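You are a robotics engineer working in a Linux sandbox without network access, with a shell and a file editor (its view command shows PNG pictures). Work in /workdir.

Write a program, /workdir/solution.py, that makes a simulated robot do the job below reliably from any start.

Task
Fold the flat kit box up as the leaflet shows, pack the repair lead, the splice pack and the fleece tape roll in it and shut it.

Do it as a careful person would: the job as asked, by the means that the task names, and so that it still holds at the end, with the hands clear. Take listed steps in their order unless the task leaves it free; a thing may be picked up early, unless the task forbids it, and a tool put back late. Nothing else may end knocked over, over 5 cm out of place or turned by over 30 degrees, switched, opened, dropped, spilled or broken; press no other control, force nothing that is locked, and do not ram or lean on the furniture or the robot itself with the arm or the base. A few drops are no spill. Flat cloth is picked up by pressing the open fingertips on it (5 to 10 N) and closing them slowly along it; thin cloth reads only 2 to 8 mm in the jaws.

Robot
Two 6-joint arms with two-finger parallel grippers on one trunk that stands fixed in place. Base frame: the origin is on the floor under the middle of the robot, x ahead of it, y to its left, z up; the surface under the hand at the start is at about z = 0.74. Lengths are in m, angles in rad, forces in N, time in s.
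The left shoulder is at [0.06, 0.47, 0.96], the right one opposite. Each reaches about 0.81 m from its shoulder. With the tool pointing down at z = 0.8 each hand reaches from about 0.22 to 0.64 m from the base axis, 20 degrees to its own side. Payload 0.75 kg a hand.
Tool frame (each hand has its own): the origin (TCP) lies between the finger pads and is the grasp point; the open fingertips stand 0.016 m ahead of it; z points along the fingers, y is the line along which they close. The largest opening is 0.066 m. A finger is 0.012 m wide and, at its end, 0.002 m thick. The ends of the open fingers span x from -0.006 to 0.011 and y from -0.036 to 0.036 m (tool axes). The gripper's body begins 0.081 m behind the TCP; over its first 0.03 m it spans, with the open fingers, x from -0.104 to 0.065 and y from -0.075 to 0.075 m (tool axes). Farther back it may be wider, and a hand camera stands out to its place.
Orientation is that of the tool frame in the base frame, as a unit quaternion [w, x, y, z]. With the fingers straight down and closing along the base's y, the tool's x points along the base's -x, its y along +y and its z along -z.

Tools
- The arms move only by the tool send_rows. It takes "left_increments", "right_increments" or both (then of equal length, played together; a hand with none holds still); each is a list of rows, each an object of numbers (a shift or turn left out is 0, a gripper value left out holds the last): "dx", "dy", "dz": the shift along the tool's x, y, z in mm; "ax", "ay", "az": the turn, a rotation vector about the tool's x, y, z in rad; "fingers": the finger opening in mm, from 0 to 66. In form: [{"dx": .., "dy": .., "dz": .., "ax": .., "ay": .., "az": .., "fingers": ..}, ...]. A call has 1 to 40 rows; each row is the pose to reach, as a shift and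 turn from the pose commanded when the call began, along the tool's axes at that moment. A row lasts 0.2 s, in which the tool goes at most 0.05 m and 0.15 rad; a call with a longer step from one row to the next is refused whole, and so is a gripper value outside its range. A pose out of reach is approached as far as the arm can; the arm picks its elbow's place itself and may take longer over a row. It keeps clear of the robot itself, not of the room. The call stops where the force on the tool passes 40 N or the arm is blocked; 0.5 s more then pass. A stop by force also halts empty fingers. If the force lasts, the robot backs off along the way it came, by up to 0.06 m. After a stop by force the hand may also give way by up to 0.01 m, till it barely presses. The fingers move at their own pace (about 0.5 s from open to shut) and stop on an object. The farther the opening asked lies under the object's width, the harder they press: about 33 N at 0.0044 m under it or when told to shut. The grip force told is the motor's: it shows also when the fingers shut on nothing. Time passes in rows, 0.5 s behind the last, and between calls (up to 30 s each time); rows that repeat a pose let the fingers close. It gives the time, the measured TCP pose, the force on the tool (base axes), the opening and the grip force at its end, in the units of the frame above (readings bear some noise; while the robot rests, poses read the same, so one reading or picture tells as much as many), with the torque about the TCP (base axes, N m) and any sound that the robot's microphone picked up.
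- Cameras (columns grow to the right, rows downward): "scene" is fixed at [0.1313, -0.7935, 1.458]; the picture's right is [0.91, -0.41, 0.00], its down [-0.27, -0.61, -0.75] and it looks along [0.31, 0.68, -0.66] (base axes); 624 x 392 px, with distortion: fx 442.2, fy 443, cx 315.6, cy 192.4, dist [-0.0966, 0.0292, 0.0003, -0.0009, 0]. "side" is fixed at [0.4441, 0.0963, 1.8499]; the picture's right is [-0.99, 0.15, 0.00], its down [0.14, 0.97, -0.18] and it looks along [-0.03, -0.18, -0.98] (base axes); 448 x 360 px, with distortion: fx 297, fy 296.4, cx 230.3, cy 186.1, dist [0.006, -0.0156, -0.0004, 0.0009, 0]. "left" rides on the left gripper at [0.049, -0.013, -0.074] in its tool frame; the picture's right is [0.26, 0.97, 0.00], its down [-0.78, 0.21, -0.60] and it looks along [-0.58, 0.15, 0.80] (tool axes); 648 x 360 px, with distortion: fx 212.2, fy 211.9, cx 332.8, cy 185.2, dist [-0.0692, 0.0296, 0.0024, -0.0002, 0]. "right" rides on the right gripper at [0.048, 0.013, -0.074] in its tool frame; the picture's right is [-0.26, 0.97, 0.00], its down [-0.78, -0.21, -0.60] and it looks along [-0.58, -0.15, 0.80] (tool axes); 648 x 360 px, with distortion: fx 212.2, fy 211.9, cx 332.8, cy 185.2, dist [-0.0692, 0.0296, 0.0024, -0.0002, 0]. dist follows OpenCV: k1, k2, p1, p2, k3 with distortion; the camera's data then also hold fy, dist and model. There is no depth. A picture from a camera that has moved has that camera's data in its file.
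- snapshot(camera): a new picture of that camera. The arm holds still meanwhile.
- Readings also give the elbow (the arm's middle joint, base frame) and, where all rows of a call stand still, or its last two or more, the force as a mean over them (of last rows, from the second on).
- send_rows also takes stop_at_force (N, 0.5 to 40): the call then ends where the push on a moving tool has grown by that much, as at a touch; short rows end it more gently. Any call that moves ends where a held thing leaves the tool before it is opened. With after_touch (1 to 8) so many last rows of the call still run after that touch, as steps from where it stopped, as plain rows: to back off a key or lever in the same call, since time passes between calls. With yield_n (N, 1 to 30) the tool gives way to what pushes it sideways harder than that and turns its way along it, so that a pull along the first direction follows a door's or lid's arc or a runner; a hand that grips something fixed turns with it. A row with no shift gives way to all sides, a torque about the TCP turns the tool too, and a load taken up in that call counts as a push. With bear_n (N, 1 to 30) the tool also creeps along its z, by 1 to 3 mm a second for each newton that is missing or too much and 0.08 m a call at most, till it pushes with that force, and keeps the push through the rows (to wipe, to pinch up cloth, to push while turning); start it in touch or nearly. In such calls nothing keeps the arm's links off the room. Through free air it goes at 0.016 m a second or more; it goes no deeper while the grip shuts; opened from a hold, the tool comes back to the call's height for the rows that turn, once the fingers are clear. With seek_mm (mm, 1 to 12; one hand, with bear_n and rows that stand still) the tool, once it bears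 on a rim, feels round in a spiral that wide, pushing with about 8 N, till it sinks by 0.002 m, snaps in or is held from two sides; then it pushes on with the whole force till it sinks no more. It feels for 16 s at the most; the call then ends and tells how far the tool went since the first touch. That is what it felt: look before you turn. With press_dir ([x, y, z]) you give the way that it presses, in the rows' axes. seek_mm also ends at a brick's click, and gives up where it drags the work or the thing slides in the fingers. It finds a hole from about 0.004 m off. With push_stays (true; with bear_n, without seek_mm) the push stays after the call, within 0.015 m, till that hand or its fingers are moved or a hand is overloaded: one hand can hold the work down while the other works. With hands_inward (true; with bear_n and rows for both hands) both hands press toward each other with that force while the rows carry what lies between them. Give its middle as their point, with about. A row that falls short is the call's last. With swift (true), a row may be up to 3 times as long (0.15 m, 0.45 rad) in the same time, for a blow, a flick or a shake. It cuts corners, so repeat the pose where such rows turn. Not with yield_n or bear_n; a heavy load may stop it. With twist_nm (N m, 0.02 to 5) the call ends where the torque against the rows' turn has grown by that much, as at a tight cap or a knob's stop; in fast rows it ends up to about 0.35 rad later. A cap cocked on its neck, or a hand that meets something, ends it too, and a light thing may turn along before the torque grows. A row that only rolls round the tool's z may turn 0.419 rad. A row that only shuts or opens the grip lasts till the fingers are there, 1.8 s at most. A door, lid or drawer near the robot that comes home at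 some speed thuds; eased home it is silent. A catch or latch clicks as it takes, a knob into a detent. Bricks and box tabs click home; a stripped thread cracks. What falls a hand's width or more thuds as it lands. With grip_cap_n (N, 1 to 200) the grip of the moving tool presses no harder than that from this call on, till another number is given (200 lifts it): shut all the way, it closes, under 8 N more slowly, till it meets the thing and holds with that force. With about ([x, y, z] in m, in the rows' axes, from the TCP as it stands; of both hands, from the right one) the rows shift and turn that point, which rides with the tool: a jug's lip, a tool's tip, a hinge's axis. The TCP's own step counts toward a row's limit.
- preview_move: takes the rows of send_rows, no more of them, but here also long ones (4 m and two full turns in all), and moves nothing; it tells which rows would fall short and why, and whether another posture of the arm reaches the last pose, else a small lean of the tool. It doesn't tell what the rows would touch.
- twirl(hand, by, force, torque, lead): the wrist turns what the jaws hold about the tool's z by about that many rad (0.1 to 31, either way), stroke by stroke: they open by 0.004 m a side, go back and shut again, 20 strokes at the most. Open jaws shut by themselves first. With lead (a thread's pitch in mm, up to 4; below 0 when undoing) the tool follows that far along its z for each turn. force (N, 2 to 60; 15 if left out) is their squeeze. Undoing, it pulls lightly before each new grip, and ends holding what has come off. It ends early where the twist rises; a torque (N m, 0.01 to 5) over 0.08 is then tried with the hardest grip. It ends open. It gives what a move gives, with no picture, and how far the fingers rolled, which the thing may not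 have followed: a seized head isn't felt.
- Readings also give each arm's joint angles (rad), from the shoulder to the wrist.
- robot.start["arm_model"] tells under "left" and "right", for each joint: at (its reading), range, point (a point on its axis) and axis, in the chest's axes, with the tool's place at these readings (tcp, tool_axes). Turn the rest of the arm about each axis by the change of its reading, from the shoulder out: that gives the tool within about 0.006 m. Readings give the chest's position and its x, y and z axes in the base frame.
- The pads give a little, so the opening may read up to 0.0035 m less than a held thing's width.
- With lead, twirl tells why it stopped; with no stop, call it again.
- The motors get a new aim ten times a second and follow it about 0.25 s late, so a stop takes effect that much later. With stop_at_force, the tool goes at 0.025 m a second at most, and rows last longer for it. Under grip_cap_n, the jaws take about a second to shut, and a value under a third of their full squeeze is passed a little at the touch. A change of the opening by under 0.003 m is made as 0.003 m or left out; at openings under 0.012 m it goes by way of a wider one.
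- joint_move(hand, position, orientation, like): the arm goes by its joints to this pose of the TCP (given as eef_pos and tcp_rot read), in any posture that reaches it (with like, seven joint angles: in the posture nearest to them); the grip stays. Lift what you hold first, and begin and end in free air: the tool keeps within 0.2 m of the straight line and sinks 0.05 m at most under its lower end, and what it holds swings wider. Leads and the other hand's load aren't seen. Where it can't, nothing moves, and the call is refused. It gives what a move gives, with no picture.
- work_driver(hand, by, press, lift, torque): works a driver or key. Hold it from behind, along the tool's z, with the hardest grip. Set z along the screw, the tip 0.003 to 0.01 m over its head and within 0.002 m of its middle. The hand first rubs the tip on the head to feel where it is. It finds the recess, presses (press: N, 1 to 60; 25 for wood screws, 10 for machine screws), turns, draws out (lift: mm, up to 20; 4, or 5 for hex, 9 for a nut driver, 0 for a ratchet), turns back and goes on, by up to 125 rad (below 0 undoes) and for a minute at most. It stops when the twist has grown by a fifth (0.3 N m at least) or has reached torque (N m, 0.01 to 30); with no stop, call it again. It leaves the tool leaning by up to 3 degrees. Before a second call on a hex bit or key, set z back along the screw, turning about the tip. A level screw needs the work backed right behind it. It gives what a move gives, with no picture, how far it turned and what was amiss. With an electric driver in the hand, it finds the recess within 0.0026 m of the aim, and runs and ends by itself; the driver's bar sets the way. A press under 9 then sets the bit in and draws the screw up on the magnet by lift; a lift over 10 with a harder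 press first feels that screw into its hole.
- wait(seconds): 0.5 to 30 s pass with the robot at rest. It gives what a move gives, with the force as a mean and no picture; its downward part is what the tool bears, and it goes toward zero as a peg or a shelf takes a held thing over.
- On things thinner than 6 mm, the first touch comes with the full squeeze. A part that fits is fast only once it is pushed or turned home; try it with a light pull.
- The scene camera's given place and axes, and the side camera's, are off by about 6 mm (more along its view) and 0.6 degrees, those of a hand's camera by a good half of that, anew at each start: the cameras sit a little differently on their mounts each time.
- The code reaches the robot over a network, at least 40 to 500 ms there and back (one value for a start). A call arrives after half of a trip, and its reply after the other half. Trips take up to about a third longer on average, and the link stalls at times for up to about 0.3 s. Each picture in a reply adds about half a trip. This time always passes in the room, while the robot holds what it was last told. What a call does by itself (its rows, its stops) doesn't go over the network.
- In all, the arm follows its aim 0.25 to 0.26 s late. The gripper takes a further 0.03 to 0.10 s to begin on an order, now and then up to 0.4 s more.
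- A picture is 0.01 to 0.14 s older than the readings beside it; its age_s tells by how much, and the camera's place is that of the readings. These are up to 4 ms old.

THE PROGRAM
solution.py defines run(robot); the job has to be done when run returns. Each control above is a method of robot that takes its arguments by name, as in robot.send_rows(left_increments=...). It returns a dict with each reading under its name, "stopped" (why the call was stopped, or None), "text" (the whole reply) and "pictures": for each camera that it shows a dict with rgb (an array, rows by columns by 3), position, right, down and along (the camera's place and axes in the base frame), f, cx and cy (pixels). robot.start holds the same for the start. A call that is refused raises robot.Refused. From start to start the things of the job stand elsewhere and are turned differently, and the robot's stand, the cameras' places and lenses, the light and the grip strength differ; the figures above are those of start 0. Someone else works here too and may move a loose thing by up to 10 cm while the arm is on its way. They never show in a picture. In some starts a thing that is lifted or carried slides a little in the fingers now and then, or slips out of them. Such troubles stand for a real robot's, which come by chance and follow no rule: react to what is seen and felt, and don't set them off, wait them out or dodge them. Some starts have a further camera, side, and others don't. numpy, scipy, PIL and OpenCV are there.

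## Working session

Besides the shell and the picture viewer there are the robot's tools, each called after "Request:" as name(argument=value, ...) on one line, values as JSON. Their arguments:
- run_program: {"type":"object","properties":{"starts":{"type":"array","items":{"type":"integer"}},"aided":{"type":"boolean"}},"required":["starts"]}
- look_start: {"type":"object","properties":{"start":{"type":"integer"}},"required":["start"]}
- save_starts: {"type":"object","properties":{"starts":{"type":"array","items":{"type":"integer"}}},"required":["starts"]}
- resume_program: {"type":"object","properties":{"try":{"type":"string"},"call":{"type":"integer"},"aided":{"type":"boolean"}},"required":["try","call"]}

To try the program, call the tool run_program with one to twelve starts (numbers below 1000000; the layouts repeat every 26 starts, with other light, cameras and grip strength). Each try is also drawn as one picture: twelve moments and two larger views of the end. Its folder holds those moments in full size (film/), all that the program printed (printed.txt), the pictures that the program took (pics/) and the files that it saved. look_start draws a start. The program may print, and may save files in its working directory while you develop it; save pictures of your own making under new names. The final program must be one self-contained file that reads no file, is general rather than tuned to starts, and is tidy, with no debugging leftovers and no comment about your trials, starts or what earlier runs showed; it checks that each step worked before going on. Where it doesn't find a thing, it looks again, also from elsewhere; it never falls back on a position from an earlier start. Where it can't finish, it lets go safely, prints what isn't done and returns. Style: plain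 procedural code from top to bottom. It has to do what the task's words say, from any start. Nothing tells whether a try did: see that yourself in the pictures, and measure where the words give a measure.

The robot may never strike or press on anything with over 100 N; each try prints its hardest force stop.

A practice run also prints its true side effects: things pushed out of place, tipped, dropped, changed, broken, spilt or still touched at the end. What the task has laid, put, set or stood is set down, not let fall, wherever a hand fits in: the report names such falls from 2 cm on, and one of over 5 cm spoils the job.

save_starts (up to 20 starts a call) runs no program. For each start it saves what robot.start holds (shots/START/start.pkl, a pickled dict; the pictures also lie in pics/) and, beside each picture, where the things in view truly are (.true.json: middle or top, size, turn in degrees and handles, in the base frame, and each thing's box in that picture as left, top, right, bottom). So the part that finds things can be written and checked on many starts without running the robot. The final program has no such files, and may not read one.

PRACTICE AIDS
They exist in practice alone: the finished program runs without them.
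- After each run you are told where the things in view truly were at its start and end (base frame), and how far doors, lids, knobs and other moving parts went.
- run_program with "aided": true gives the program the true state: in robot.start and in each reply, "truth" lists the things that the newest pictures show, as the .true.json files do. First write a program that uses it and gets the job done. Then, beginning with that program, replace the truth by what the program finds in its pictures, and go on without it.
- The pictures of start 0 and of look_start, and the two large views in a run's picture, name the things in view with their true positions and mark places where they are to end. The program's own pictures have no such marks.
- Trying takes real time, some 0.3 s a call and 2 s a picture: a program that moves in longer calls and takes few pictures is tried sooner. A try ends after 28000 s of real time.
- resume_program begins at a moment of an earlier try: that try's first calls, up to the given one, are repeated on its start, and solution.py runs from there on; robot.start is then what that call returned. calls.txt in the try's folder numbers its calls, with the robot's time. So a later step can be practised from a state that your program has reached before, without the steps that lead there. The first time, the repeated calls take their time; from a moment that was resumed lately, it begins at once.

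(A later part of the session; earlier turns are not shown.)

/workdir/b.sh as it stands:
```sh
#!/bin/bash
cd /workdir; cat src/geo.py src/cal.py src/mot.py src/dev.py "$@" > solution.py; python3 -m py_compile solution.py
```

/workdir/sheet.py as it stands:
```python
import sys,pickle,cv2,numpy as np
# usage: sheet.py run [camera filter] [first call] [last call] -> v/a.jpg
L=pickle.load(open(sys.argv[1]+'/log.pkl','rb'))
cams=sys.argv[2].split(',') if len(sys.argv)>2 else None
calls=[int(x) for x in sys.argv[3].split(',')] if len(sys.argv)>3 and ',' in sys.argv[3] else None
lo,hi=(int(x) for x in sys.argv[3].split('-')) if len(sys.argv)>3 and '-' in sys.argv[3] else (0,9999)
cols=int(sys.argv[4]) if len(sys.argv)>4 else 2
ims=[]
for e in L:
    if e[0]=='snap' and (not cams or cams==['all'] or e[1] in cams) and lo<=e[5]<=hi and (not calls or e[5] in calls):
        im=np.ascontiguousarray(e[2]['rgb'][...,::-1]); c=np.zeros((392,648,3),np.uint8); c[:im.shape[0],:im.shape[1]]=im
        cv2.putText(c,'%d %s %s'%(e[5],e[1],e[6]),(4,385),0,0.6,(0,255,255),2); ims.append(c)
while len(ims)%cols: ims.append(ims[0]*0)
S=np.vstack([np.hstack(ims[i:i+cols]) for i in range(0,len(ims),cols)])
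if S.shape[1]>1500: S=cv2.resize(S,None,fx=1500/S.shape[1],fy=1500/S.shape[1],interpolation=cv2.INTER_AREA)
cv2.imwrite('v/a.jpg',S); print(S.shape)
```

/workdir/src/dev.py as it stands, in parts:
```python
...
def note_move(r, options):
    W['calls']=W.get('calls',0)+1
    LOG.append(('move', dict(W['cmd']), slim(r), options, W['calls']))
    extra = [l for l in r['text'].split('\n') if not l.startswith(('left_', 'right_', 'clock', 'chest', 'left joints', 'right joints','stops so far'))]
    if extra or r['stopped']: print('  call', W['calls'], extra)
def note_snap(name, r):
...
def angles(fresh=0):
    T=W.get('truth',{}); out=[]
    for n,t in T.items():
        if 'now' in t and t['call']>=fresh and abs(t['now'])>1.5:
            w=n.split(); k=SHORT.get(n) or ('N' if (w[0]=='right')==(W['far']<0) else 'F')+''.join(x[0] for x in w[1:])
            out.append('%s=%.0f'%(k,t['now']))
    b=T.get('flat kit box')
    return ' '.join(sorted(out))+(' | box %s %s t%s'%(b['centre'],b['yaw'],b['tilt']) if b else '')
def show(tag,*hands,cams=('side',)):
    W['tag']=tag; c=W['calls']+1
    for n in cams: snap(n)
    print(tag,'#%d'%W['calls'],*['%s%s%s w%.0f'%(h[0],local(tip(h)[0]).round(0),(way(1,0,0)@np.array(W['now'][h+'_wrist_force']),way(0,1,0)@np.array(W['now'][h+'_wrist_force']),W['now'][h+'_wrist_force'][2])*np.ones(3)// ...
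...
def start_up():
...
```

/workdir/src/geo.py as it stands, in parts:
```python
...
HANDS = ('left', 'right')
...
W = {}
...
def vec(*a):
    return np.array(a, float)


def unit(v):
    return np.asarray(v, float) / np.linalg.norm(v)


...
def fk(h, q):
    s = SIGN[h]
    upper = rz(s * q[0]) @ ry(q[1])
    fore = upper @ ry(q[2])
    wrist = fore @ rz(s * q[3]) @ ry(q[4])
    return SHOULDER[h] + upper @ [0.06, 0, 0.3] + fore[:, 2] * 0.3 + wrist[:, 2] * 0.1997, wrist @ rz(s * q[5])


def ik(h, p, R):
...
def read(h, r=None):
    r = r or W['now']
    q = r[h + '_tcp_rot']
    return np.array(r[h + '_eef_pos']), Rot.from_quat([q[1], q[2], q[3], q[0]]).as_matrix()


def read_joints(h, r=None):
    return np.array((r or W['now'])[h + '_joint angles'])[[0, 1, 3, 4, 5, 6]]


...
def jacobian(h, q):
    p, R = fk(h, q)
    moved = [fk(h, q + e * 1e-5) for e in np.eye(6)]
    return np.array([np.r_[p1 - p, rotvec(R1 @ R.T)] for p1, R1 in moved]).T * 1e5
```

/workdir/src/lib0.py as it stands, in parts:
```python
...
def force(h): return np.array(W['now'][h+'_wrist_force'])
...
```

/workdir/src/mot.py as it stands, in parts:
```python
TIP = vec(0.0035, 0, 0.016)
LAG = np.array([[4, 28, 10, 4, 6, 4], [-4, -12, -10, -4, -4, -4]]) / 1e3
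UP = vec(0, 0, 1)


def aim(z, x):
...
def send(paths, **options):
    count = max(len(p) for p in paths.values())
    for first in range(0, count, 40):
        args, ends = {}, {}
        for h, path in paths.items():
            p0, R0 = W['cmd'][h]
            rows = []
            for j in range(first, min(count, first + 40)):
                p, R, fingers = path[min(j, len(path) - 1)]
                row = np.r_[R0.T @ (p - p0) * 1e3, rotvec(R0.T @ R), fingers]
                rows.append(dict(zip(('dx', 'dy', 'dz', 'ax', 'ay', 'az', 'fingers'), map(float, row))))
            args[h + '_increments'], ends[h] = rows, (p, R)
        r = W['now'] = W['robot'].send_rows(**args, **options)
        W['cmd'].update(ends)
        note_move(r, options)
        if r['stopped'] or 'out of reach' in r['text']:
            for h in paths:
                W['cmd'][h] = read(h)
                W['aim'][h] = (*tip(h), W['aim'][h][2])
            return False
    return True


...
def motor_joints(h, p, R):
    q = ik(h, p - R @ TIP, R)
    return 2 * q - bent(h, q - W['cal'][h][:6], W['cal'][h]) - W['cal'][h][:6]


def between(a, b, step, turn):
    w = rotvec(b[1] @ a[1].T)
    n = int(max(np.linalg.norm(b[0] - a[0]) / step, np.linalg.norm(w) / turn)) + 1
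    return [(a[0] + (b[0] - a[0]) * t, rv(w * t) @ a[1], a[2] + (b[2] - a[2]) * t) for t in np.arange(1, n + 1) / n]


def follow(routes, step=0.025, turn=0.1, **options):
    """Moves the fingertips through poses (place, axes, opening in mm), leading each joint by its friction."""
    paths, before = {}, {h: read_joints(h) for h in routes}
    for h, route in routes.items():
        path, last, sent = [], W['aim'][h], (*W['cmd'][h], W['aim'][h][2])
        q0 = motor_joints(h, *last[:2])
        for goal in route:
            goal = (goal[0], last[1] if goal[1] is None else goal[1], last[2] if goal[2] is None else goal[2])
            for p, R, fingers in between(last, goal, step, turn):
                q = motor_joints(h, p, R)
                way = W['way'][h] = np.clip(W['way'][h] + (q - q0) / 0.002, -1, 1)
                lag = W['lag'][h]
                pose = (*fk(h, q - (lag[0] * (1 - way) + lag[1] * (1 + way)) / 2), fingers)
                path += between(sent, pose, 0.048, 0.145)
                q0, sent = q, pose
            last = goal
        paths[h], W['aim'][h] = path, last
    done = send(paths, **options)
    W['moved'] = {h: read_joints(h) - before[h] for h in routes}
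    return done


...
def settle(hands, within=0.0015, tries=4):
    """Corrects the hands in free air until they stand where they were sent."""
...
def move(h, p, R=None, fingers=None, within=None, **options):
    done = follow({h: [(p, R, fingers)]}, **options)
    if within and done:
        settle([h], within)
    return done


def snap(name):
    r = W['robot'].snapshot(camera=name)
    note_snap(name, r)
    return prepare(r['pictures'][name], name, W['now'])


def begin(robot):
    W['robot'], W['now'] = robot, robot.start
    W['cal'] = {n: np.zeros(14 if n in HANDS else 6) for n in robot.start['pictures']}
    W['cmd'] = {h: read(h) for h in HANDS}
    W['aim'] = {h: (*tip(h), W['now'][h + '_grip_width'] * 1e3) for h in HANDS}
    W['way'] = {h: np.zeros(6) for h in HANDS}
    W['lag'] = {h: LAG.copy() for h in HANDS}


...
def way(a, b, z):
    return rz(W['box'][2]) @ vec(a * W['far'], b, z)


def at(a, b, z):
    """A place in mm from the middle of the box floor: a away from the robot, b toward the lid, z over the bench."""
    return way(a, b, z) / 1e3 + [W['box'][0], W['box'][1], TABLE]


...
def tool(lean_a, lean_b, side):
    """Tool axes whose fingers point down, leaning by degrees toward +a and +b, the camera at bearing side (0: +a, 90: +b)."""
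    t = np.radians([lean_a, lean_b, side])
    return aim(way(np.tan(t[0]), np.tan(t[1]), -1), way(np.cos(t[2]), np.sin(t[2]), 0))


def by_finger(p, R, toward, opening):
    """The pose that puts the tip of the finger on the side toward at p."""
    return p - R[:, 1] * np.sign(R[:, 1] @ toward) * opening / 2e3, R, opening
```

```bash
cd /workdir; cat > an_k.py <<'EOF'
exec(open('src/geo.py').read())
np.set_printoptions(precision=1)
L=pickle.load(open('runs/008_start0/log.pkl','rb'))
def jw(h,q):
    w=lambda q:(lambda p,R:p-R[:,2]*0.1997)(*fk(h,q))
    return np.array([w(q+e*1e-5)-w(q) for e in np.eye(6)[:3]])*1e5
for h in HANDS:
  D=[]
  for e in L:
    if e[0]=='move':
        cmd,r=e[1],e[2]
        if r['stopped'] or 'out of reach' in r['text']: break
        q=read_joints(h,r); qc=ik(h,*cmd[h])
        tau=jw(h,q)@np.array(r[h+'_wrist_force'])
        D.append(np.r_[(q-qc)[:3]*1e3,tau,e[4]])
  D=np.array(D)
  for j in range(3):
    o=np.argsort(D[:,j]); print(h,j+1,' '.join('%.0f:%.1f'%(a,b) for a,b in D[o][:,[j,3+j]]))
EOF
python3 an_k.py
```

```text
left 1 -6:-0.2 -5:-0.2 -5:-0.6 -5:-0.3 -5:-0.4 -3:-0.1 -2:0.2 -2:-0.2 -2:0.2 -2:0.3 -2:-0.1 -2:0.1 -2:-0.2 -2:-0.2 -2:0.1 -2:-0.1 -2:0.1 -2:-0.3 -2:0.2 -2:-0.2 1:0.7 2:0.3 2:0.7 2:0.4 3:-0.2 4:-0.0 4:0.3 4:0.3 12:2.2 13:1.3
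left 2 -23:-5.4 -14:-1.9 -13:-1.7 -12:-1.9 -12:-2.7 -12:-1.3 -11:-4.0 -10:-3.8 -10:-2.1 -9:-2.6 -9:-1.8 -8:-2.2 -8:-1.4 -7:-2.2 -7:-2.4 -6:-1.7 5:0.2 24:2.7 29:2.7 29:3.0 31:2.6 31:2.7 31:3.3 32:3.9 32:3.2 33:3.2 34:3.4 34:3.5 34:3.2 36:4.2
left 3 -17:-1.8 -14:-1.8 -14:-1.5 -14:-1.6 -14:-2.1 -14:-2.0 -12:-1.8 -12:-2.5 -12:-2.0 -12:-0.3 -12:-1.4 -12:-0.3 -12:-0.3 -12:-0.1 -11:-1.9 -11:-1.9 -7:-2.2 -5:-2.2 -2:0.6 0:2.3 0:2.6 1:2.6 1:2.7 2:1.7 3:2.4 4:2.3 5:1.8 6:2.5 10:2.1 12:1.9
right 1 -6:-0.4 -4:-0.8 -4:-1.0 -3:-1.2 -3:-1.4 -3:-1.2 -3:-1.2 -3:-1.2 -3:-1.0 -3:-1.4 -2:-0.4 -1:-1.1 -1:-1.2 -1:-0.8 -1:-1.3 -1:-0.3 -1:-1.0 -1:-0.6 -1:-0.3 -1:-0.4 -1:-1.0 1:0.1 2:0.5 2:-0.4 2:-0.1 3:0.6 3:0.8 3:0.7 3:0.1 4:0.3
right 2 -44:-9.9 -44:-9.8 -43:-9.8 -43:-10.1 -43:-9.3 -43:-9.6 -41:-9.4 -41:-9.4 -41:-8.9 -41:-8.8 -39:-8.7 -39:-9.1 -39:-8.8 -37:-8.8 -37:-8.7 -37:-8.2 -37:-8.6 -28:-5.2 -25:-5.2 -21:-3.2 -18:-3.0 -15:-2.5 -11:-1.0 -11:-1.2 -11:-1.8 -11:-1.5 -9:-1.2 -9:-1.4 -9:-1.7 -9:-2.0
right 3 -19:-3.3 -17:-2.6 -17:-2.4 -17:-2.6 -16:-2.1 -16:-2.3 -14:-1.8 -14:-1.3 -14:-2.7 -13:-3.6 -12:-2.3 -12:-2.4 -12:-1.3 -11:-1.5 -10:-1.6 -10:-2.1 -9:-1.5 -9:-1.9 -9:-1.6 -9:-2.2 -7:-1.5 -7:-1.0 -7:-0.5 0:-0.5 1:0.9 1:1.1 3:1.2 4:2.2 5:1.6 8:1.8
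```

```bash
cd /workdir; cat > src/e3.py <<'EOF'
def raw(h,d,w,**o):
    p,R=W['base']; send({h:between((*W['cmd'][h],w),(p+np.array(d)/1e3,R,w),0.005,0.1)},**o)
def main():
    F,L=start_up()
    follow({L:[(vec(0.33,-0.35,0.92),tool(0,0,90),66)],F:[(vec(0.33,0.2,0.76),tool(0,0,-90),0)]}); settle([F]); show('above',F,cams=(F,))
    move(F,vec(0.33,0.2,0.741),within=0.001,step=0.005); show('contact',F,cams=(F,))
    W['base']=W['cmd'][F]; r=unit([0.27,-0.27,0]); t=np.cross(UP,r); z=-UP*22
    for name,d in [('p10',-UP*10),('p22',z),('r+',z+8*r),('r++',z+16*r),('0',z),('r-',z-8*r),('r--',z-16*r),('0',z),('t+',z+8*t),('t++',z+16*t),('0',z),('t-',z-8*t),('t--',z-16*t),('0',z),('up',UP*20)]:
        raw(F,d,0); W['tag']='k'+name; snap(F)
    move(F,vec(0.33,0.2,0.79),fingers=66)
    inn=way(1,0,0)
    def fing(lean,z,w=66,a=-92): return by_finger(at(a,-40,z),tool(lean,0,-90),inn,w)
    follow({F:[fing(3,50),fing(3,10)]}); settle([F],0.001); move(F,*fing(3,4),within=0.001,step=0.005); show('over',F,cams=(F,))
    move(F,*fing(3,-12),step=0.005); show('press',F,cams=(F,'side'))
    p,R,w=W['aim'][F]; move(F,p,R,0,grip_cap_n=8); move(F,p,R,0); show('squeeze',F,cams=(F,'side'))
    for lean in (0,-4,-10,-20,-30):
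        w=W['now'][F+'_grip_width']*1e3
        p,R,_=fing(lean,-12,w); follow({F:[(p,R,0)]},turn=0.02); show('tilt%d'%lean,F,cams=(F,'side'))
EOF
./b.sh src/e3.py
```

```text
(no output)
```

Request:
run_program(starts=[0], aided=true)

```text
start 0: the program ran to its end; ended at 112 s after 90 calls; force stops 14, the hardest at 58 N; side effects: kit box is still touched; kit box right side is still touched; picture: runs/009_start0/film.png
truly, at the start (base frame, m): flat kit box middle [0.423, -0.054, 0.741], turned -179.0 degrees; repair lead middle [0.415, 0.324, 0.75], turned -129.0 degrees; flat kit box inside top [0.423, -0.056, 0.743], turned -179.0 degrees; splice pack middle [0.558, 0.316, 0.751], turned 127.0 degrees; fleece tape roll middle [0.518, -0.493, 0.749], turned 78.0 degrees; flat kit box inner wall middle [0.42, 0.126, 0.741], turned to 0.0 degrees (shut 90.0, open 0.0); flat kit box wall top middle [0.42, 0.099, 0.741], turned to -0.0 degrees (shut 90.0, open 0.0); flat kit box front wall middle [0.421, 0.072, 0.741], turned to -0.0 degrees (shut 90.0, open 0.0); flat kit box right front ear middle [0.295, 0.071, 0.741], turned to -0.0 degrees (shut 90.0, open 0.0); flat kit box left front ear middle [0.546, 0.076, 0.741], turned to -0.0 degrees (shut 90.0, open 0.0); flat kit box right back ear middle [0.3, -0.182, 0.741], turned to 0.0 degrees (shut 90.0, open 0.0); flat kit box right side middle [0.297, -0.057, 0.741], turned to 0.0 degrees (shut 90.0, open 0.0); flat kit box back wall middle [0.426, -0.18, 0.741], turned to -0.0 degrees (shut 90.0, open 0.0); flat kit box right lid wing middle [0.312, -0.306, 0.741], turned to 0.0 degrees (shut 90.0, open 0.0); flat kit box left side middle [0.549, -0.052, 0.741], turned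 to 0.0 degrees (shut 90.0, open 0.0); flat kit box lid middle [0.428, -0.3, 0.741], turned to 0.0 degrees (shut 90.0, open 0.0)
truly, at the end (base frame, m): flat kit box middle [0.428, -0.056, 0.741], turned -178.0 degrees; repair lead middle [0.415, 0.324, 0.75], turned -129.0 degrees; flat kit box inside top [0.428, -0.057, 0.743], turned -178.0 degrees; splice pack middle [0.558, 0.316, 0.751], turned 127.0 degrees; fleece tape roll middle [0.518, -0.493, 0.749], turned 78.0 degrees; flat kit box right side middle [0.303, -0.06, 0.742], turned to 0.1 degrees (shut 90.0, open 0.0); flat kit box right front ear middle [0.299, 0.068, 0.742], turned to 0.1 degrees (shut 90.0, open 0.0); flat kit box front wall middle [0.424, 0.07, 0.742], turned to 0.0 degrees (shut 90.0, open 0.0); flat kit box wall top middle [0.423, 0.097, 0.742], turned to -0.0 degrees (shut 90.0, open 0.0); flat kit box right back ear middle [0.307, -0.185, 0.742], turned to 0.1 degrees (shut 90.0, open 0.0); flat kit box inner wall middle [0.422, 0.124, 0.742], turned to -0.0 degrees (shut 90.0, open 0.0); flat kit box back wall middle [0.433, -0.181, 0.742], turned to 0.0 degrees (shut 90.0, open 0.0); flat kit box right lid wing middle [0.321, -0.309, 0.742], turned to 0.1 degrees (shut 90.0, open 0.0); flat kit box left side middle [0.554, -0.051, 0.742], turned to 0.0 degrees (shut 90.0, open 0.0); flat kit box lid middle [0.437, -0.302, 0.742], turned to -0.0 degrees (shut 90.0, open 0.0); flat kit box left front ear middle [0.55, 0.076, 0.742], turned to 0.0 degrees (shut 90.0, open 0.0)
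truly, parts that move: flat kit box inner wall turns from 90 (shut) to 0 (open) degrees: 0 at the start, 0 to 0 on the way, -0 at the end; flat kit box wall top turns from 90 (shut) to 0 (open) degrees: -0 at the start, -0 to -0 on the way, -0 at the end; flat kit box front wall turns from 90 (shut) to 0 (open) degrees: -0 at the start, -0 to -0 on the way, 0 at the end; flat kit box right front ear turns from 90 (shut) to 0 (open) degrees: -0 at the start, -0 to 0.1 on the way, 0.1 at the end; flat kit box left front ear turns from 90 (shut) to 0 (open) degrees: -0 at the start, -0 to -0 on the way, 0 at the end; flat kit box right back ear turns from 90 (shut) to 0 (open) degrees: 0 at the start, 0 to 0.1 on the way, 0.1 at the end; flat kit box right side turns from 90 (shut) to 0 (open) degrees: 0 at the start, 0 to 0.6 on the way, 0.1 at the end; flat kit box back wall turns from 90 (shut) to 0 (open) degrees: -0 at the start, -0 to -0 on the way, 0 at the end
the stop); the commanded pose is now the measured one']
  call 40 ['stopped in row 7 (left hand): the force on the tool passed its limit at 51 N (the readings are from after the stop); the commanded pose is now the measured one']
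  call 42 ['stopped in row 6 (left hand): the force on the tool passed its limit at 40 N (the readings are from after the stop); the commanded pose is now the measured one']
  call 44 ['stopped in row 6 (left hand): the force on the tool passed its limit at 40 N (the readings are from after the stop); the commanded pose is now the measured one']
  call 46 ['stopped in row 6 (left hand): the force on the tool passed its limit at 40 N (the readings are from after the stop); the commanded pose is now the measured one']
  call 48 ['stopped in row 6 (left hand): the force on the tool passed its limit at 40 N (the readings are from after the stop); the commanded pose is now the measured one']
  call 50 ['stopped in row 6 (left hand): the force on the tool passed its limit at 41 N (the readings are from after the stop); the commanded pose is now the measured one']
  call 52 ['stopped in row 6 (left hand): the force on the tool passed its limit at 40 N (the readings are from after the stop); the commanded pose is now the measured one']
  call 54 ['stopped in row 6 (left hand): the force on the tool passed its limit at 42 N (the readings are from after the stop); the commanded pose is now the measured one']
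over #68 l[-125.  -39.    3.][ 8. 16. -7.] w66  | box [0.423, -0.054, 0.741] -179.0 t0
  call 69 ['stopped in row 4 (left hand): the force on the tool passed its limit at 40 N (the readings are from after the stop); the commanded pose is now the measured one']
press #71 l[-125.  -39.    2.][-3. -4.  1.] w66  | box [0.423, -0.054, 0.741] -179.0 t0
squeeze #75 l[-126.  -38.    2.][-3. -7.  4.] w50  | box [0.422, -0.054, 0.741] -178.0 t0
tilt0 #78 l[-120.  -31.    3.][-12. -20.  13.] w44  | box [0.43, -0.058, 0.742] -178.0 t0
tilt-4 #81 l[-113.  -32.    4.][ -9. -14.  11.] w26  | box [0.426, -0.057, 0.742] -177.0 t0
tilt-10 #84 l[-108.  -32.    3.][-16. -24.  12.] w0  | box [0.421, -0.056, 0.742] -177.0 t0
tilt-20 #87 l[-101.  -30.    2.][-20. -22.  12.] w0  | box [0.427, -0.059, 0.742] -177.0 t0
  call 88 ['left hand out of reach, approached as far as the arm can: row 6 (row 6: joint 2 at its end (1 is at the shoulder); short by 0.001 m and 0.052 rad)']
tilt-30 #90 l[-98. -38.   3.][ 7. 11.  8.] w0  | box [0.428, -0.056, 0.741] -178.0 t0
```

```bash
cd /workdir; head -40 runs/009_start0/printed.txt | cut -c1-150; cat > an_l.py <<'EOF'
exec(open('src/geo.py').read())
import sys
np.set_printoptions(precision=1)
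L=pickle.load(open(sys.argv[1]+'/log.pkl','rb')); h=sys.argv[2]; lo,hi=map(int,sys.argv[3].split('-'))
for e in L:
    if e[0]=='move' and lo<=e[4]<=hi:
        cmd,r=e[1],e[2]
        q=read_joints(h,r); qc=ik(h,*cmd[h])
        print(e[4],'dq',(q-qc)*1e3,'F',np.array(r[h+'_wrist_force']),'M',np.array(r[h+'_moment'])*10,'cmd',cmd[h][0]*1e3,'meas',read(h,r)[0]*1e3,'w%.1f g%.1f'%(r[h+'_grip_width']*1e3,r[h+'_grasp_force']),bool(r['stopped']))
EOF
python3 an_l.py runs/009_start0 left 16-90
```

```text
box [ 432.23  -50.35 3162.17]
above #21 l[ -98. -254.   19.][-7. -8.  4.] w0  | box [0.423, -0.054, 0.741] -179.0 t0
contact #27 l[ -96. -254.    1.][ -6. -10.   6.] w0  | box [0.423, -0.054, 0.741] -179.0 t0
  call 30 ['stopped in row 3 (left hand): the force on the tool passed its limit at 50 N (the readings are from after the stop); the commanded pose is
  call 32 ['stopped in row 5 (left hand): the force on the tool passed its limit at 40 N (the readings are from after the stop); the commanded pose is
  call 34 ['stopped in row 5 (left hand): the force on the tool passed its limit at 42 N (the readings are from after the stop); the commanded pose is
  call 36 ['stopped in row 6 (left hand): the force on the tool passed its limit at 58 N (the readings are from after the stop); the commanded pose is
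  call 38 ['stopped in row 6 (left hand): the force on the tool passed its limit at 58 N (the readings are from after the stop); the commanded pose is
  call 40 ['stopped in row 7 (left hand): the force on the tool passed its limit at 51 N (the readings are from after the stop); the commanded pose is
  call 42 ['stopped in row 6 (left hand): the force on the tool passed its limit at 40 N (the readings are from after the stop); the commanded pose is
  call 44 ['stopped in row 6 (left hand): the force on the tool passed its limit at 40 N (the readings are from after the stop); the commanded pose is
  call 46 ['stopped in row 6 (left hand): the force on the tool passed its limit at 40 N (the readings are from after the stop); the commanded pose is
  call 48 ['stopped in row 6 (left hand): the force on the tool passed its limit at 40 N (the readings are from after the stop); the commanded pose is
  call 50 ['stopped in row 6 (left hand): the force on the tool passed its limit at 41 N (the readings are from after the stop); the commanded pose is
  call 52 ['stopped in row 6 (left hand): the force on the tool passed its limit at 40 N (the readings are from after the stop); the commanded pose is
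  call 54 ['stopped in row 6 (left hand): the force on the tool passed its limit at 42 N (the readings are from after the stop); the commanded pose is
over #68 l[-125.  -39.    3.][ 8. 16. -7.] w66  | box [0.423, -0.054, 0.741] -179.0 t0
  call 69 ['stopped in row 4 (left hand): the force on the tool passed its limit at 40 N (the readings are from after the stop); the commanded pose is
press #71 l[-125.  -39.    2.][-3. -4.  1.] w66  | box [0.423, -0.054, 0.741] -179.0 t0
squeeze #75 l[-126.  -38.    2.][-3. -7.  4.] w50  | box [0.422, -0.054, 0.741] -178.0 t0
tilt0 #78 l[-120.  -31.    3.][-12. -20.  13.] w44  | box [0.43, -0.058, 0.742] -178.0 t0
tilt-4 #81 l[-113.  -32.    4.][ -9. -14.  11.] w26  | box [0.426, -0.057, 0.742] -177.0 t0
tilt-10 #84 l[-108.  -32.    3.][-16. -24.  12.] w0  | box [0.421, -0.056, 0.742] -177.0 t0
tilt-20 #87 l[-101.  -30.    2.][-20. -22.  12.] w0  | box [0.427, -0.059, 0.742] -177.0 t0
  call 88 ['left hand out of reach, approached as far as the arm can: row 6 (row 6: joint 2 at its end (1 is at the shoulder); short by 0.001 m and 0.
tilt-30 #90 l[-98. -38.   3.][ 7. 11.  8.] w0  | box [0.428, -0.056, 0.741] -178.0 t0
16 dq [  0.1 -13.3 -11.2  -1.6  -1.6   3.2] F [ 0.6 -2.4  4.3] M [-0.9 -2.1 -0.6] cmd [316.9 207.6 768.4] meas [321.8 202.3 775.3] w0.0 g25.3 False
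17 dq [ -1.8 -11.2  -0.2  -2.6  11.9   0.5] F [-6.8  7.7  4.2] M [1.7 2.9 0.4] cmd [323.9 197.5 772.6] meas [324.5 198.7 777.1] w0.0 g24.5 False
18 dq [  0.4  22.7 -11.7   0.5   3.1  -1.1] F [  9.9 -10.5  -7.2] M [ 2.9  1.8 -0.4] cmd [324.1 199.4 783.5] meas [323.6 199.3 776.8] w0.0 g25.1 False
19 dq [  0.3 -15.5  -8.7   4.9  -1.6   0.2] F [-0.7 -1.2  2.9] M [-2.4 -1.8  1.2] cmd [318.2 207.6 769.3] meas [322.3 202.7 777.1] w0.0 g25.5 False
20 dq [  0.3 -12.5   1.7  -3.3   8.6  -0.5] F [-7.1  7.4  4.2] M [ 1.3  1.4 -0.6] cmd [322.  201.7 770.6] meas [322.3 202.4 775.3] w0.0 g24.3 False
22 dq [  0.3 -14.6  -2.8  -5.9   5.8   6.5] F [-2.3  3.1  5. ] M [ 2.6  2.2 -1. ] cmd [321.6 202.3 751.6] meas [324.1 200.7 757.9] w0.0 g25.0 False
23 dq [  0.3 -12.9  -2.8   0.5  -4.    4.4] F [-3.3  2.6  3.3] M [-1.6 -3.2 -0.5] cmd [319.7 203.5 751.3] meas [322.6 200.4 756.6] w0.0 g25.1 False
24 dq [  0.3 -11.8  -2.8  -2.1  -2.6   1.6] F [-4.   4.4  3.1] M [-3.  -1.9  0.6] cmd [320.6 204.7 751.6] meas [323.5 202.4 756.5] w0.0 g25.1 False
25 dq [ -1.7 -11.8  -2.8  -6.8   0.2  -5.8] F [ 1.2 -0.4  4.9] M [ 2.3  1.8 -1. ] cmd [320.1 203.9 751.7] meas [323.5 202.6 756.5] w0.0 g24.8 False
26 dq [ -4.3 -11.8  -2.8  -9.8   9.2  -3.1] F [-5.9  8.9  6.6] M [ 0.7 -0.3 -1.2] cmd [320.3 201.6 751.6] meas [323.4 202.4 756.5] w0.0 g25.1 False
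28 dq [ -4.3 -38.6  -1.3 -11.5  29.4   3.1] F [-5.7 10.1 32.2] M [6.8 4.6 0.8] cmd [320.3 201.6 741.6] meas [323.9 202.  756.4] w0.0 g25.8 False
30 dq [ -5.3 -71.5   2.1 -13.6  54.9   3.8] F [ 2.3 -1.3 -0.1] M [ 1.1  0.3 -0.7] cmd [320.3 201.6 729.6] meas [325.  201.8 756.5] w0.0 g0.1 True
32 dq [ -7.4 -84.6  34.4 -11.2  37.7  -0.1] F [-1.1  1.5  4.6] M [ 0.1 -1.3 -0.6] cmd [326.  195.9 729.6] meas [324.9 201.9 756.4] w0.0 g0.7 True
34 dq [ -7.4 -96.   61.2  -7.9  34.3  -1.8] F [ 4.9 -4.4  3.6] M [ 2.4  1.9 -0.4] cmd [331.7 190.2 729.6] meas [325.  201.7 756.4] w0.0 g0.1 True
36 dq [ -7.3 -71.5   2.1 -10.6  54.9   1.8] F [-5.4  5.2  1.5] M [-1.7 -3.  -0.1] cmd [320.3 201.6 729.6] meas [324.9 201.9 756.4] w0.0 g0.5 True
38 dq [ -7.3 -63.7 -15.7 -12.2  44.9   3.8] F [-4.5  3.5  0.4] M [-1.7 -3.1 -0.4] cmd [314.7 207.2 729.6] meas [325.9 201.5 756.3] w0.3 g0.5 True
40 dq [ -9.2 -59.2 -27.1 -11.8  23.7   5.8] F [-3.7  2.3  3.6] M [-1.3 -2.3 -0.5] cmd [309.  212.9 729.6] meas [326.2 202.  756.3] w0.3 g1.0 True
42 dq [ -7.3 -79.5  21.1 -10.6  16.9   5.8] F [ 2.4 -3.   4.9] M [ 2.4  1.1 -0.1] cmd [320.3 201.6 729.6] meas [326.4 201.6 756.3] w0.6 g1.6 True
44 dq [  9.6 -78.7  18.5  -2.   20.9  14.3] F [-1.8  1.1  4.9] M [-0.5 -1.3  0.4] cmd [326.  207.2 729.6] meas [326.7 201.3 756.4] w0.9 g2.5 True
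46 dq [ 27.4 -79.2  17.7  10.8  21.6  23.7] F [-3.1  1.   2.1] M [-0.9 -2.3 -0.2] cmd [331.7 212.9 729.6] meas [326.8 201.3 756.5] w0.9 g3.0 True
48 dq [-12.3 -76.5  14.1   0.4  25.9  -5.2] F [-0.3  0.9  4.9] M [ 0.2 -1.8 -0.2] cmd [320.3 201.6 729.6] meas [326.6 201.2 756.5] w0.6 g1.6 True
50 dq [-28.2 -76.6  14.3 -15.3  26.4  -3.7] F [-0.6  0.1  4.1] M [ 0.  -1.8  0. ] cmd [314.7 195.9 729.6] meas [326.5 201.3 756.3] w0.3 g1.1 True
52 dq [-46.1 -77.   15.3 -27.9  27.6 -11.3] F [-2.   1.5  4.2] M [ 0.1 -1.4 -0.6] cmd [309.  190.2 729.6] meas [326.4 201.3 756.3] w0.3 g0.9 True
54 dq [ -7.3 -76.5  14.1 -13.6  26.9  14.8] F [-3.3  0.6  2.4] M [-0.5 -2.3 -0.5] cmd [320.3 201.6 729.6] meas [326.6 201.3 756.4] w0.6 g1.8 True
56 dq [-2.3 25.3  6.4 -3.7 -6.  -0.2] F [-2.5  3.6 -8.2] M [-1.6 -2.7 -0.4] cmd [320.3 201.6 771.6] meas [316.3 207.2 761.2] w0.0 g0.0 False
58 dq [-1.4 25.8 -1.7 -4.3 -6.6  5.5] F [ 6.3 -4.6 -7.2] M [-2.5 -1.6  0.2] cmd [321.7 197.5 813.7] meas [321.2 199.7 804.7] w66.0 g0.1 False
59 dq [-2.8 -9.3  8.2 -6.8  0.6  5. ] F [-8.  16.6  6.5] M [ 3.2  3.2 -0.3] cmd [296.2  -7.  753.6] meas [297.6  -4.7 756.6] w66.0 g0.1 False
60 dq [ 0.  30.4  2.2 -8.3  0.6  5.7] F [-4.5  7.4 -5. ] M [-2.7 -2.4 -0.3] cmd [299.2 -15.6 776.3] meas [297.4  -8.6 759.4] w66.0 g0.1 False
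61 dq [ 1.8 35.8  0.6 -5.7  3.4  6.6] F [-1.   0.9 -5.8] M [-2.2 -0.9  0.4] cmd [300.7 -16.3 779.3] meas [297.4  -9.2 760.1] w66.0 g0.0 False
62 dq [ 2.2 36.3 -5.8 -8.8  0.6  5.8] F [  9.8 -21.7  -6.3] M [2.3 2.  0.2] cmd [301.9 -14.4 779.2] meas [299.8  -9.6 761.6] w66.0 g0.1 False
63 dq [  3.1  35.8   8.3 -11.7  -1.1   5.4] F [-2.7  3.8 -7. ] M [-3.5 -0.6  0.1] cmd [302.9 -16.7 782.8] meas [299.3  -8.2 761.1] w66.0 g0.0 False
64 dq [ 0.9 -8.3  7.2 -7.8  0.4  1.3] F [-10.6  20.9   5.8] M [-1.8 -0.4 -0.2] cmd [299.9 -10.4 753.5] meas [300.4  -9.5 756.7] w66.0 g0.6 False
65 dq [-1.5 37.6  5.4 -9.2 -2.2  2.1] F [ 5.5 -9.6 -7.1] M [1.5 2.4 0.1] cmd [302.4 -18.6 778.4] meas [300.7  -9.8 757. ] w66.0 g0.1 False
66 dq [ -2.3  37.   -8.1 -11.9  -1.7   1.2] F [ 11.1 -18.9  -7.2] M [-1.3  0.5  0.4] cmd [300.  -14.9 775.5] meas [301.   -9.9 757.9] w66.0 g0.1 False
67 dq [ -1.   36.9  -9.3 -14.   -1.6   2.3] F [  9.2 -16.8  -6.2] M [-2.   0.4  0. ] cmd [299.1 -14.8 775. ] meas [300.1 -10.1 758.2] w66.0 g0.1 False
69 dq [ -2.2 -36.6  -3.1  -5.6  30.3 -16.8] F [-2.1  3.6  1.8] M [-2.2 -0.8 -0.3] cmd [296.8  -9.3 736.6] meas [299.3 -10.3 756.7] w66.0 g0.3 True
72 dq [ -1.2  -8.7   0.2 -12.5  -4.3   8.1] F [-1.8  6.2  2.9] M [ 0.6 -2.5 -1. ] cmd [296.6 -10.8 752.5] meas [300.3 -11.  756.5] w55.5 g0.6 False
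73 dq [-1.2 -8.7  0.2 -5.5 -0.3  2.1] F [-2.5  6.9  4.2] M [-1.5 -4.  -0.7] cmd [296.6 -10.8 752.5] meas [299.1 -11.3 757. ] w50.5 g5.7 False
76 dq [ 10.8 -34.7   4.1  -7.6  -0.6  16.7] F [-12.4  19.6  13.4] M [-1.6 -4.4  0.4] cmd [306.8 -11.1 740.7] meas [305.3 -18.1 758.5] w44.3 g5.3 False
79 dq [  4.1 -32.6   2.2  -4.5  -5.6   5.1] F [-8.4 13.5 11.1] M [ 0.3 -2.7 -0.1] cmd [310.8 -11.9 743.2] meas [313.7 -18.2 760.3] w26.0 g0.6 False
82 dq [  7.  -27.6   2.1   3.1   2.7   8.5] F [-16.1  23.4  12.7] M [-1.  -2.1  0.7] cmd [321.5 -12.6 745.1] meas [319.9 -18.8 760.6] w0.0 g25.9 False
85 dq [ 21.3 -82.  103.4  -3.9 -61.7   3.6] F [-19.9  21.4  12.1] M [-0.8 -2.6  1. ] cmd [337.3 -12.7 744.5] meas [329.2 -21.4 761.9] w0.0 g25.2 False
88 dq [  37.4 -236.1  376.3  -96.3 -260.9  -49.4] F [  8.2 -11.2   8.8] M [ 0.9 -0.9 -0.1] cmd [331.4  -0.2 746.6] meas [334.  -13.3 762.2] w0.0 g25.8 False
```

```bash
cd /workdir; python3 - <<'EOF'
s=open('src/mot.py').read()
s=s.replace("UP = vec(0, 0, 1)\n","UP = vec(0, 0, 1)\nSTIFFNESS = vec(200, 220, 220, 100, 100, 20)\n")
s=s.replace('''def follow(routes, step=0.025, turn=0.1, **options):''','''def strain(h, q, force):
    """How far each joint's aim must lead for the fingertips to exert this force."""
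    return jacobian(h, q).T @ np.r_[force, np.cross(fk(h, q)[1] @ TIP, force)] / STIFFNESS if force.any() else 0


def follow(routes, step=0.025, turn=0.1, push=None, **options):''')
s=s.replace('''        q0 = motor_joints(h, *last[:2])
''','''        q0 = motor_joints(h, *last[:2])
        q0 = q0 + strain(h, q0, W['push'][h])
        W['push'][h] = (push or {}).get(h, W['push'][h])
''')
s=s.replace('''                q = motor_joints(h, p, R)
                way =''','''                q = motor_joints(h, p, R)
                q = q + strain(h, q, W['push'][h])
                way =''')
s=s.replace("                W['cmd'][h] = read(h)\n","                W['cmd'][h], W['push'][h] = read(h), np.zeros(3)\n")
s=s.replace("    W['way'] = {h","    W['push'] = {h: np.zeros(3) for h in HANDS}\n    W['way'] = {h")
s+='''

def bear(h, force):
    return follow({h: [W['aim'][h]]}, push={h: np.array(force, float)})
'''
open('src/mot.py','w').write(s)
EOF
cat > src/e3.py <<'EOF'
def main():
    F,L=start_up()
    R=tool(12,0,-90); out=way(-1,0,0)
    def fing(a,z,R=R,w=66): return by_finger(at(a,-20,z),R,out,w)
    follow({L:[(at(45,0,40),tool(0,0,90),0)],F:[fing(-160,40)]}); settle(HANDS,0.003)
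    move(L,at(45,0,3),step=0.01,within=0.002)
    for f in (5,10,15):
        bear(L,-UP*f); show('hold%d'%f,L)
    move(F,*fing(-160,5),within=0.002,step=0.01); move(F,*fing(-160,0),step=0.005); show('down',F,L,cams=())
    move(F,*fing(-150,0),step=0.003); show('touch',F,L)
    for f in (4,8):
        bear(F,-out*f); show('push',F,L,cams=('side',F))
    def arc(deg,r,R=R,w=66): return fing(-101.5-r*np.cos(np.radians(deg)),r*np.sin(np.radians(deg)),R,w)
    for d in (5,10,20,30):
        follow({F:[arc(d,48)]},step=0.002); show('lift%d'%d,F,L,cams=('side',F))
    follow({F:[arc(40,40),arc(50,34)]},step=0.003,push={F:np.zeros(3)}); show('lift2',F,L,cams=('side','scene','left'))
    move(L,at(45,0,3),push={L:np.zeros(3)}); move(L,at(45,150,100))
    for deg in (60,90,105,120,135):
        follow({F:[arc(d,34,tool(12-max(0,d-90)*0.6,0,-90),40) for d in range(50,deg+1,5)]},step=0.005); show('bend%d'%deg,F)
        follow({F:[arc(d,34,tool(12-max(0,d-90)*0.6,0,-90),40) for d in range(deg,29,-5)]},step=0.005); show('back',F)
    robot=W['robot']; robot.wait(seconds=20); show('waited',F,cams=('side','scene','left'))
EOF
./b.sh src/e3.py; python3 - <<'EOF'
s=open('/workdir/src/dev.py').read()
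s=s.replace("(' | box %s %s t%s'%(b['centre'],b['yaw'],b['tilt']) if b else '')","(' |%d %d %d %d t%d'%(*(np.array(b['centre'])*1e3).round(),b['yaw'],b['tilt']) if b else '')")
s=s.replace("if extra or r['stopped']: print('  call', W['calls'], extra)","if extra or r['stopped']: print('  call', W['calls'], ' '.join(extra).replace('(the readings are from after the stop)','').replace('; the commanded pose is now the measured one','').replace('the force on the tool passed its limit','force')[:200])")
open('/workdir/src/dev.py','w').write(s)
EOF
./b.sh src/e3.py
```

```text
(no output)
```

Request:
run_program(starts=[0], aided=true)

```text
start 0: the program ran to its end; ended at 132 s after 79 calls; force stops 0; side effects: none; picture: runs/010_start0/film.png
truly, at the start (base frame, m): flat kit box middle [0.423, -0.054, 0.741], turned -179.0 degrees; repair lead middle [0.415, 0.324, 0.75], turned -129.0 degrees; flat kit box inside top [0.423, -0.056, 0.743], turned -179.0 degrees; splice pack middle [0.558, 0.316, 0.751], turned 127.0 degrees; fleece tape roll middle [0.518, -0.493, 0.749], turned 78.0 degrees; flat kit box inner wall middle [0.42, 0.126, 0.741], turned to 0.0 degrees (shut 90.0, open 0.0); flat kit box wall top middle [0.42, 0.099, 0.741], turned to -0.0 degrees (shut 90.0, open 0.0); flat kit box front wall middle [0.421, 0.072, 0.741], turned to -0.0 degrees (shut 90.0, open 0.0); flat kit box right front ear middle [0.295, 0.071, 0.741], turned to -0.0 degrees (shut 90.0, open 0.0); flat kit box left front ear middle [0.546, 0.076, 0.741], turned to -0.0 degrees (shut 90.0, open 0.0); flat kit box right back ear middle [0.3, -0.182, 0.741], turned to 0.0 degrees (shut 90.0, open 0.0); flat kit box right side middle [0.297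, -0.057, 0.741], turned to 0.0 degrees (shut 90.0, open 0.0); flat kit box back wall middle [0.426, -0.18, 0.741], turned to -0.0 degrees (shut 90.0, open 0.0); flat kit box right lid wing middle [0.312, -0.306, 0.741], turned to 0.0 degrees (shut 90.0, open 0.0); flat kit box left side middle [0.549, -0.052, 0.741], turned to 0.0 degrees (shut 90.0, open 0.0); flat kit box lid middle [0.428, -0.3, 0.741], turned to 0.0 degrees (shut 90.0, open 0.0)
truly, at the end (base frame, m): flat kit box middle [0.423, -0.055, 0.741], turned -179.0 degrees; repair lead middle [0.415, 0.324, 0.75], turned -129.0 degrees; flat kit box inside top [0.423, -0.056, 0.743], turned -179.0 degrees; splice pack middle [0.558, 0.316, 0.751], turned 127.0 degrees; fleece tape roll middle [0.518, -0.493, 0.749], turned 78.0 degrees; flat kit box right side middle [0.298, -0.057, 0.742], turned to 0.2 degrees (shut 90.0, open 0.0); flat kit box right front ear middle [0.295, 0.07, 0.742], turned to -0.0 degrees (shut 90.0, open 0.0); flat kit box back wall middle [0.426, -0.18, 0.741], turned to 0.0 degrees (shut 90.0, open 0.0); flat kit box right back ear middle [0.301, -0.182, 0.742], turned to 0.0 degrees (shut 90.0, open 0.0); flat kit box left back ear middle [0.551, -0.177, 0.742], turned to 0.1 degrees (shut 90.0, open 0.0); flat kit box front wall middle [0.421, 0.071, 0.742], turned to 0.0 degrees (shut 90.0, open 0.0); flat kit box lid middle [0.428, -0.301, 0.741], turned to -0.0 degrees (shut 90.0, open 0.0); flat kit box left lid wing middle [0.544, -0.302, 0.742], turned to 0.0 degrees (shut 90.0, open 0.0); flat kit box wall top middle [0.42, 0.098, 0.742], turned to -0.0 degrees (shut 90.0, open 0.0); flat kit box inner wall middle [0.42, 0.125, 0.742], turned to -0.0 degrees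 (shut 90.0, open 0.0); flat kit box left side middle [0.549, -0.052, 0.742], turned to 0.1 degrees (shut 90.0, open 0.0)
truly, parts that move: flat kit box inner wall turns from 90 (shut) to 0 (open) degrees: 0 at the start, 0 to 0 on the way, -0 at the end; flat kit box wall top turns from 90 (shut) to 0 (open) degrees: -0 at the start, -0 to -0 on the way, -0 at the end; flat kit box front wall turns from 90 (shut) to 0 (open) degrees: -0 at the start, -0 to -0 on the way, 0 at the end; flat kit box right front ear turns from 90 (shut) to 0 (open) degrees: -0 at the start, -0 to -0 on the way, -0 at the end; flat kit box left front ear turns from 90 (shut) to 0 (open) degrees: -0 at the start, -0 to -0 on the way, 0 at the end; flat kit box right back ear turns from 90 (shut) to 0 (open) degrees: 0 at the start, 0 to 0 on the way, 0 at the end; flat kit box right side turns from 90 (shut) to 0 (open) degrees: 0 at the start, 0 to 7.3 on the way, 0.2 at the end; flat kit box back wall turns from 90 (shut) to 0 (open) degrees: -0 at the start, -0 to 0.1 on the way, 0 at the end
box [ 432.56  -51.03 3162.74]
hold5 #20 r[45.  1.  3.][-3.  2. 13.] w0  |423 -54 741 -179 t0
hold10 #22 r[46.  1.  3.][-17.  16.  19.] w0  |423 -54 741 -179 t0
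hold15 #24 r[46.  1.  4.][-7.  5. 23.] w0  |423 -54 741 -179 t0
down #29 l[-128.  -20.    7.][ -4. -12.   6.] w66 r[46.  2.  4.][-8.  7. 23.] w0  |423 -54 741 -179 t0
touch #31 l[-123.  -18.    7.][-13. -23.   7.] w66 r[46.  2.  4.][-8.  7. 24.] w0  |423 -54 741 -179 t0
push #34 l[-117.  -18.    7.][-6. -4.  0.] w66 r[46.  2.  4.][-7.  6. 23.] w0  |423 -54 741 -179 t0
push #37 l[-117.  -18.    7.][-7.  2. -4.] w66 r[46.  1.  4.][-6.  5. 23.] w0  |423 -54 741 -179 t0
lift5 #40 l[-117.  -18.    9.][ -8.  -1. -10.] w66 r[46.  1.  4.][-5.  5. 22.] w0 Ns=4 |424 -54 741 -179 t0
lift10 #43 l[-117.  -18.   13.][ -6.   1. -12.] w66 r[46.  1.  3.][-4.  3. 22.] w0 Ns=7 |424 -54 741 -179 t0
lift20 #46 l[-102.  -22.   27.][-2. -4. -8.] w66 r[46.  2.  3.][-3.  3. 23.] w0  |424 -54 741 -179 t0
lift30 #49 l[-97. -23.  35.][-1. -3. -8.] w66 r[47.  2.  4.][-2.  3. 23.] w0  |424 -54 741 -179 t0
lift2 #53 l[-91. -21.  30.][-12. -24.   2.] w66 r[47.  2.  4.][-2.  3. 23.] w0  |424 -54 741 -179 t0
bend60 #57 l[-100.  -20.   33.][ -7. -14.  -2.] w40  |423 -55 741 -179 t0
back #59 l[-111.  -20.   21.][2. 6. 2.] w40  |423 -55 741 -179 t0
bend90 #61 l[-82. -20.  36.][-12. -24.   1.] w40  |423 -55 741 -179 t0
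back #63 l[-110.  -19.   24.][2. 5. 4.] w40  |423 -55 741 -179 t0
bend105 #65 l[-73. -20.  33.][-15. -26.   1.] w40  |423 -55 741 -179 t0
back #67 l[-111.  -18.   23.][2. 6. 5.] w40  |423 -55 741 -179 t0
bend120 #69 l[-66. -20.  26.][-17. -26.   2.] w40  |423 -55 741 -179 t0
back #71 l[-113.  -20.   21.][1. 4. 4.] w40  |423 -55 741 -179 t0
bend135 #73 l[-71. -38.  16.][ 9. 11.  0.] w40  |423 -55 741 -179 t0
back #75 l[-113.  -19.   22.][3. 5. 4.] w40  |423 -55 741 -179 t0
waited #78 l[-113.  -19.   22.][3. 5. 4.] w40  |423 -55 741 -179 t0
```

```bash
cd /workdir; python3 an_l.py runs/010_start0 left 27-50; python3 sheet.py runs/010_start0 left 34,37,40,43,46,49
```

```text
27 dq [ -4.   39.3 -13.4  -8.   14.9   1. ] F [  6.6 -14.2  -6.4] M [3.4 1.6 0.9] cmd [296.2 -33.3 781. ] meas [296.9 -26.3 763.1] w66.0 g0.1 False
28 dq [ -4.6  40.  -11.7 -10.3  10.1   1. ] F [ 2.6 -6.4 -6.3] M [-0.5 -0.8 -0.6] cmd [294.7 -35.1 782.2] meas [296.1 -28.2 764. ] w66.0 g0.0 False
29 dq [ -3.2 -10.9  -8.4 -11.3   7.   -0.2] F [-4.  11.1  6.9] M [-2.7  1.  -0.5] cmd [291.5 -26.4 751.3] meas [296.4 -28.8 760.3] w66.0 g0.0 False
30 dq [10.2 -5.3 -5.5 -6.1 11.   4.4] F [-13.1  22.3   7.7] M [-2.3  1.6 -0.7] cmd [305.6 -27.7 755.2] meas [302.  -30.4 760. ] w66.0 g0.1 False
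32 dq [11.2 15.  -6.1  0.9 14.4 -1.9] F [-5.1  3.5  0.7] M [ 4.1  2.1 -0.2] cmd [314.8 -30.4 767. ] meas [307.3 -29.6 760.2] w66.0 g0.0 False
35 dq [21.2 34.3 -3.8  8.1 18.1 -3.2] F [-6.  -2.7 -3.4] M [2.4 2.8 0.2] cmd [323.2 -32.5 778.8] meas [307.6 -30.  760.3] w66.0 g0.0 False
38 dq [22.3 50.9 -3.9  8.1  8.   2.2] F [-7.2  0.7 -9.4] M [-3.7 -1.6 -0.5] cmd [323.9 -32.8 790.1] meas [307.8 -30.2 763.2] w66.0 g0.3 False
41 dq [23.2 52.5 -6.1  6.1  9.   5.2] F [ -5.7  -2.1 -11.3] M [-3.9 -1.1 -0.1] cmd [324.2 -32.7 794.2] meas [308.1 -29.8 766. ] w66.0 g0.3 False
44 dq [ 3.9 44.4 -6.7 -7.9  8.9  4.5] F [-1.8  3.6 -7.6] M [-3.1 -1.  -0.3] cmd [325.9 -32.4 802.2] meas [322.7 -25.7 779.6] w66.0 g0.2 False
47 dq [  2.9  40.9  -1.3 -10.4   8.8   5.3] F [-0.3  2.6 -7.2] M [-2.7 -1.6 -0.8] cmd [329.3 -32.  809.8] meas [326.2 -25.1 787.9] w66.0 g0.0 False
50 dq [  1.6  -1.3  -4.4 -10.1   7.8   8.3] F [-12.   23.2   2.7] M [-3.1 -2.2 -0.6] cmd [331.7 -28.1 781. ] meas [332.2 -27.8 783.5] w66.0 g0.0 False
(1176, 1296, 3)
```

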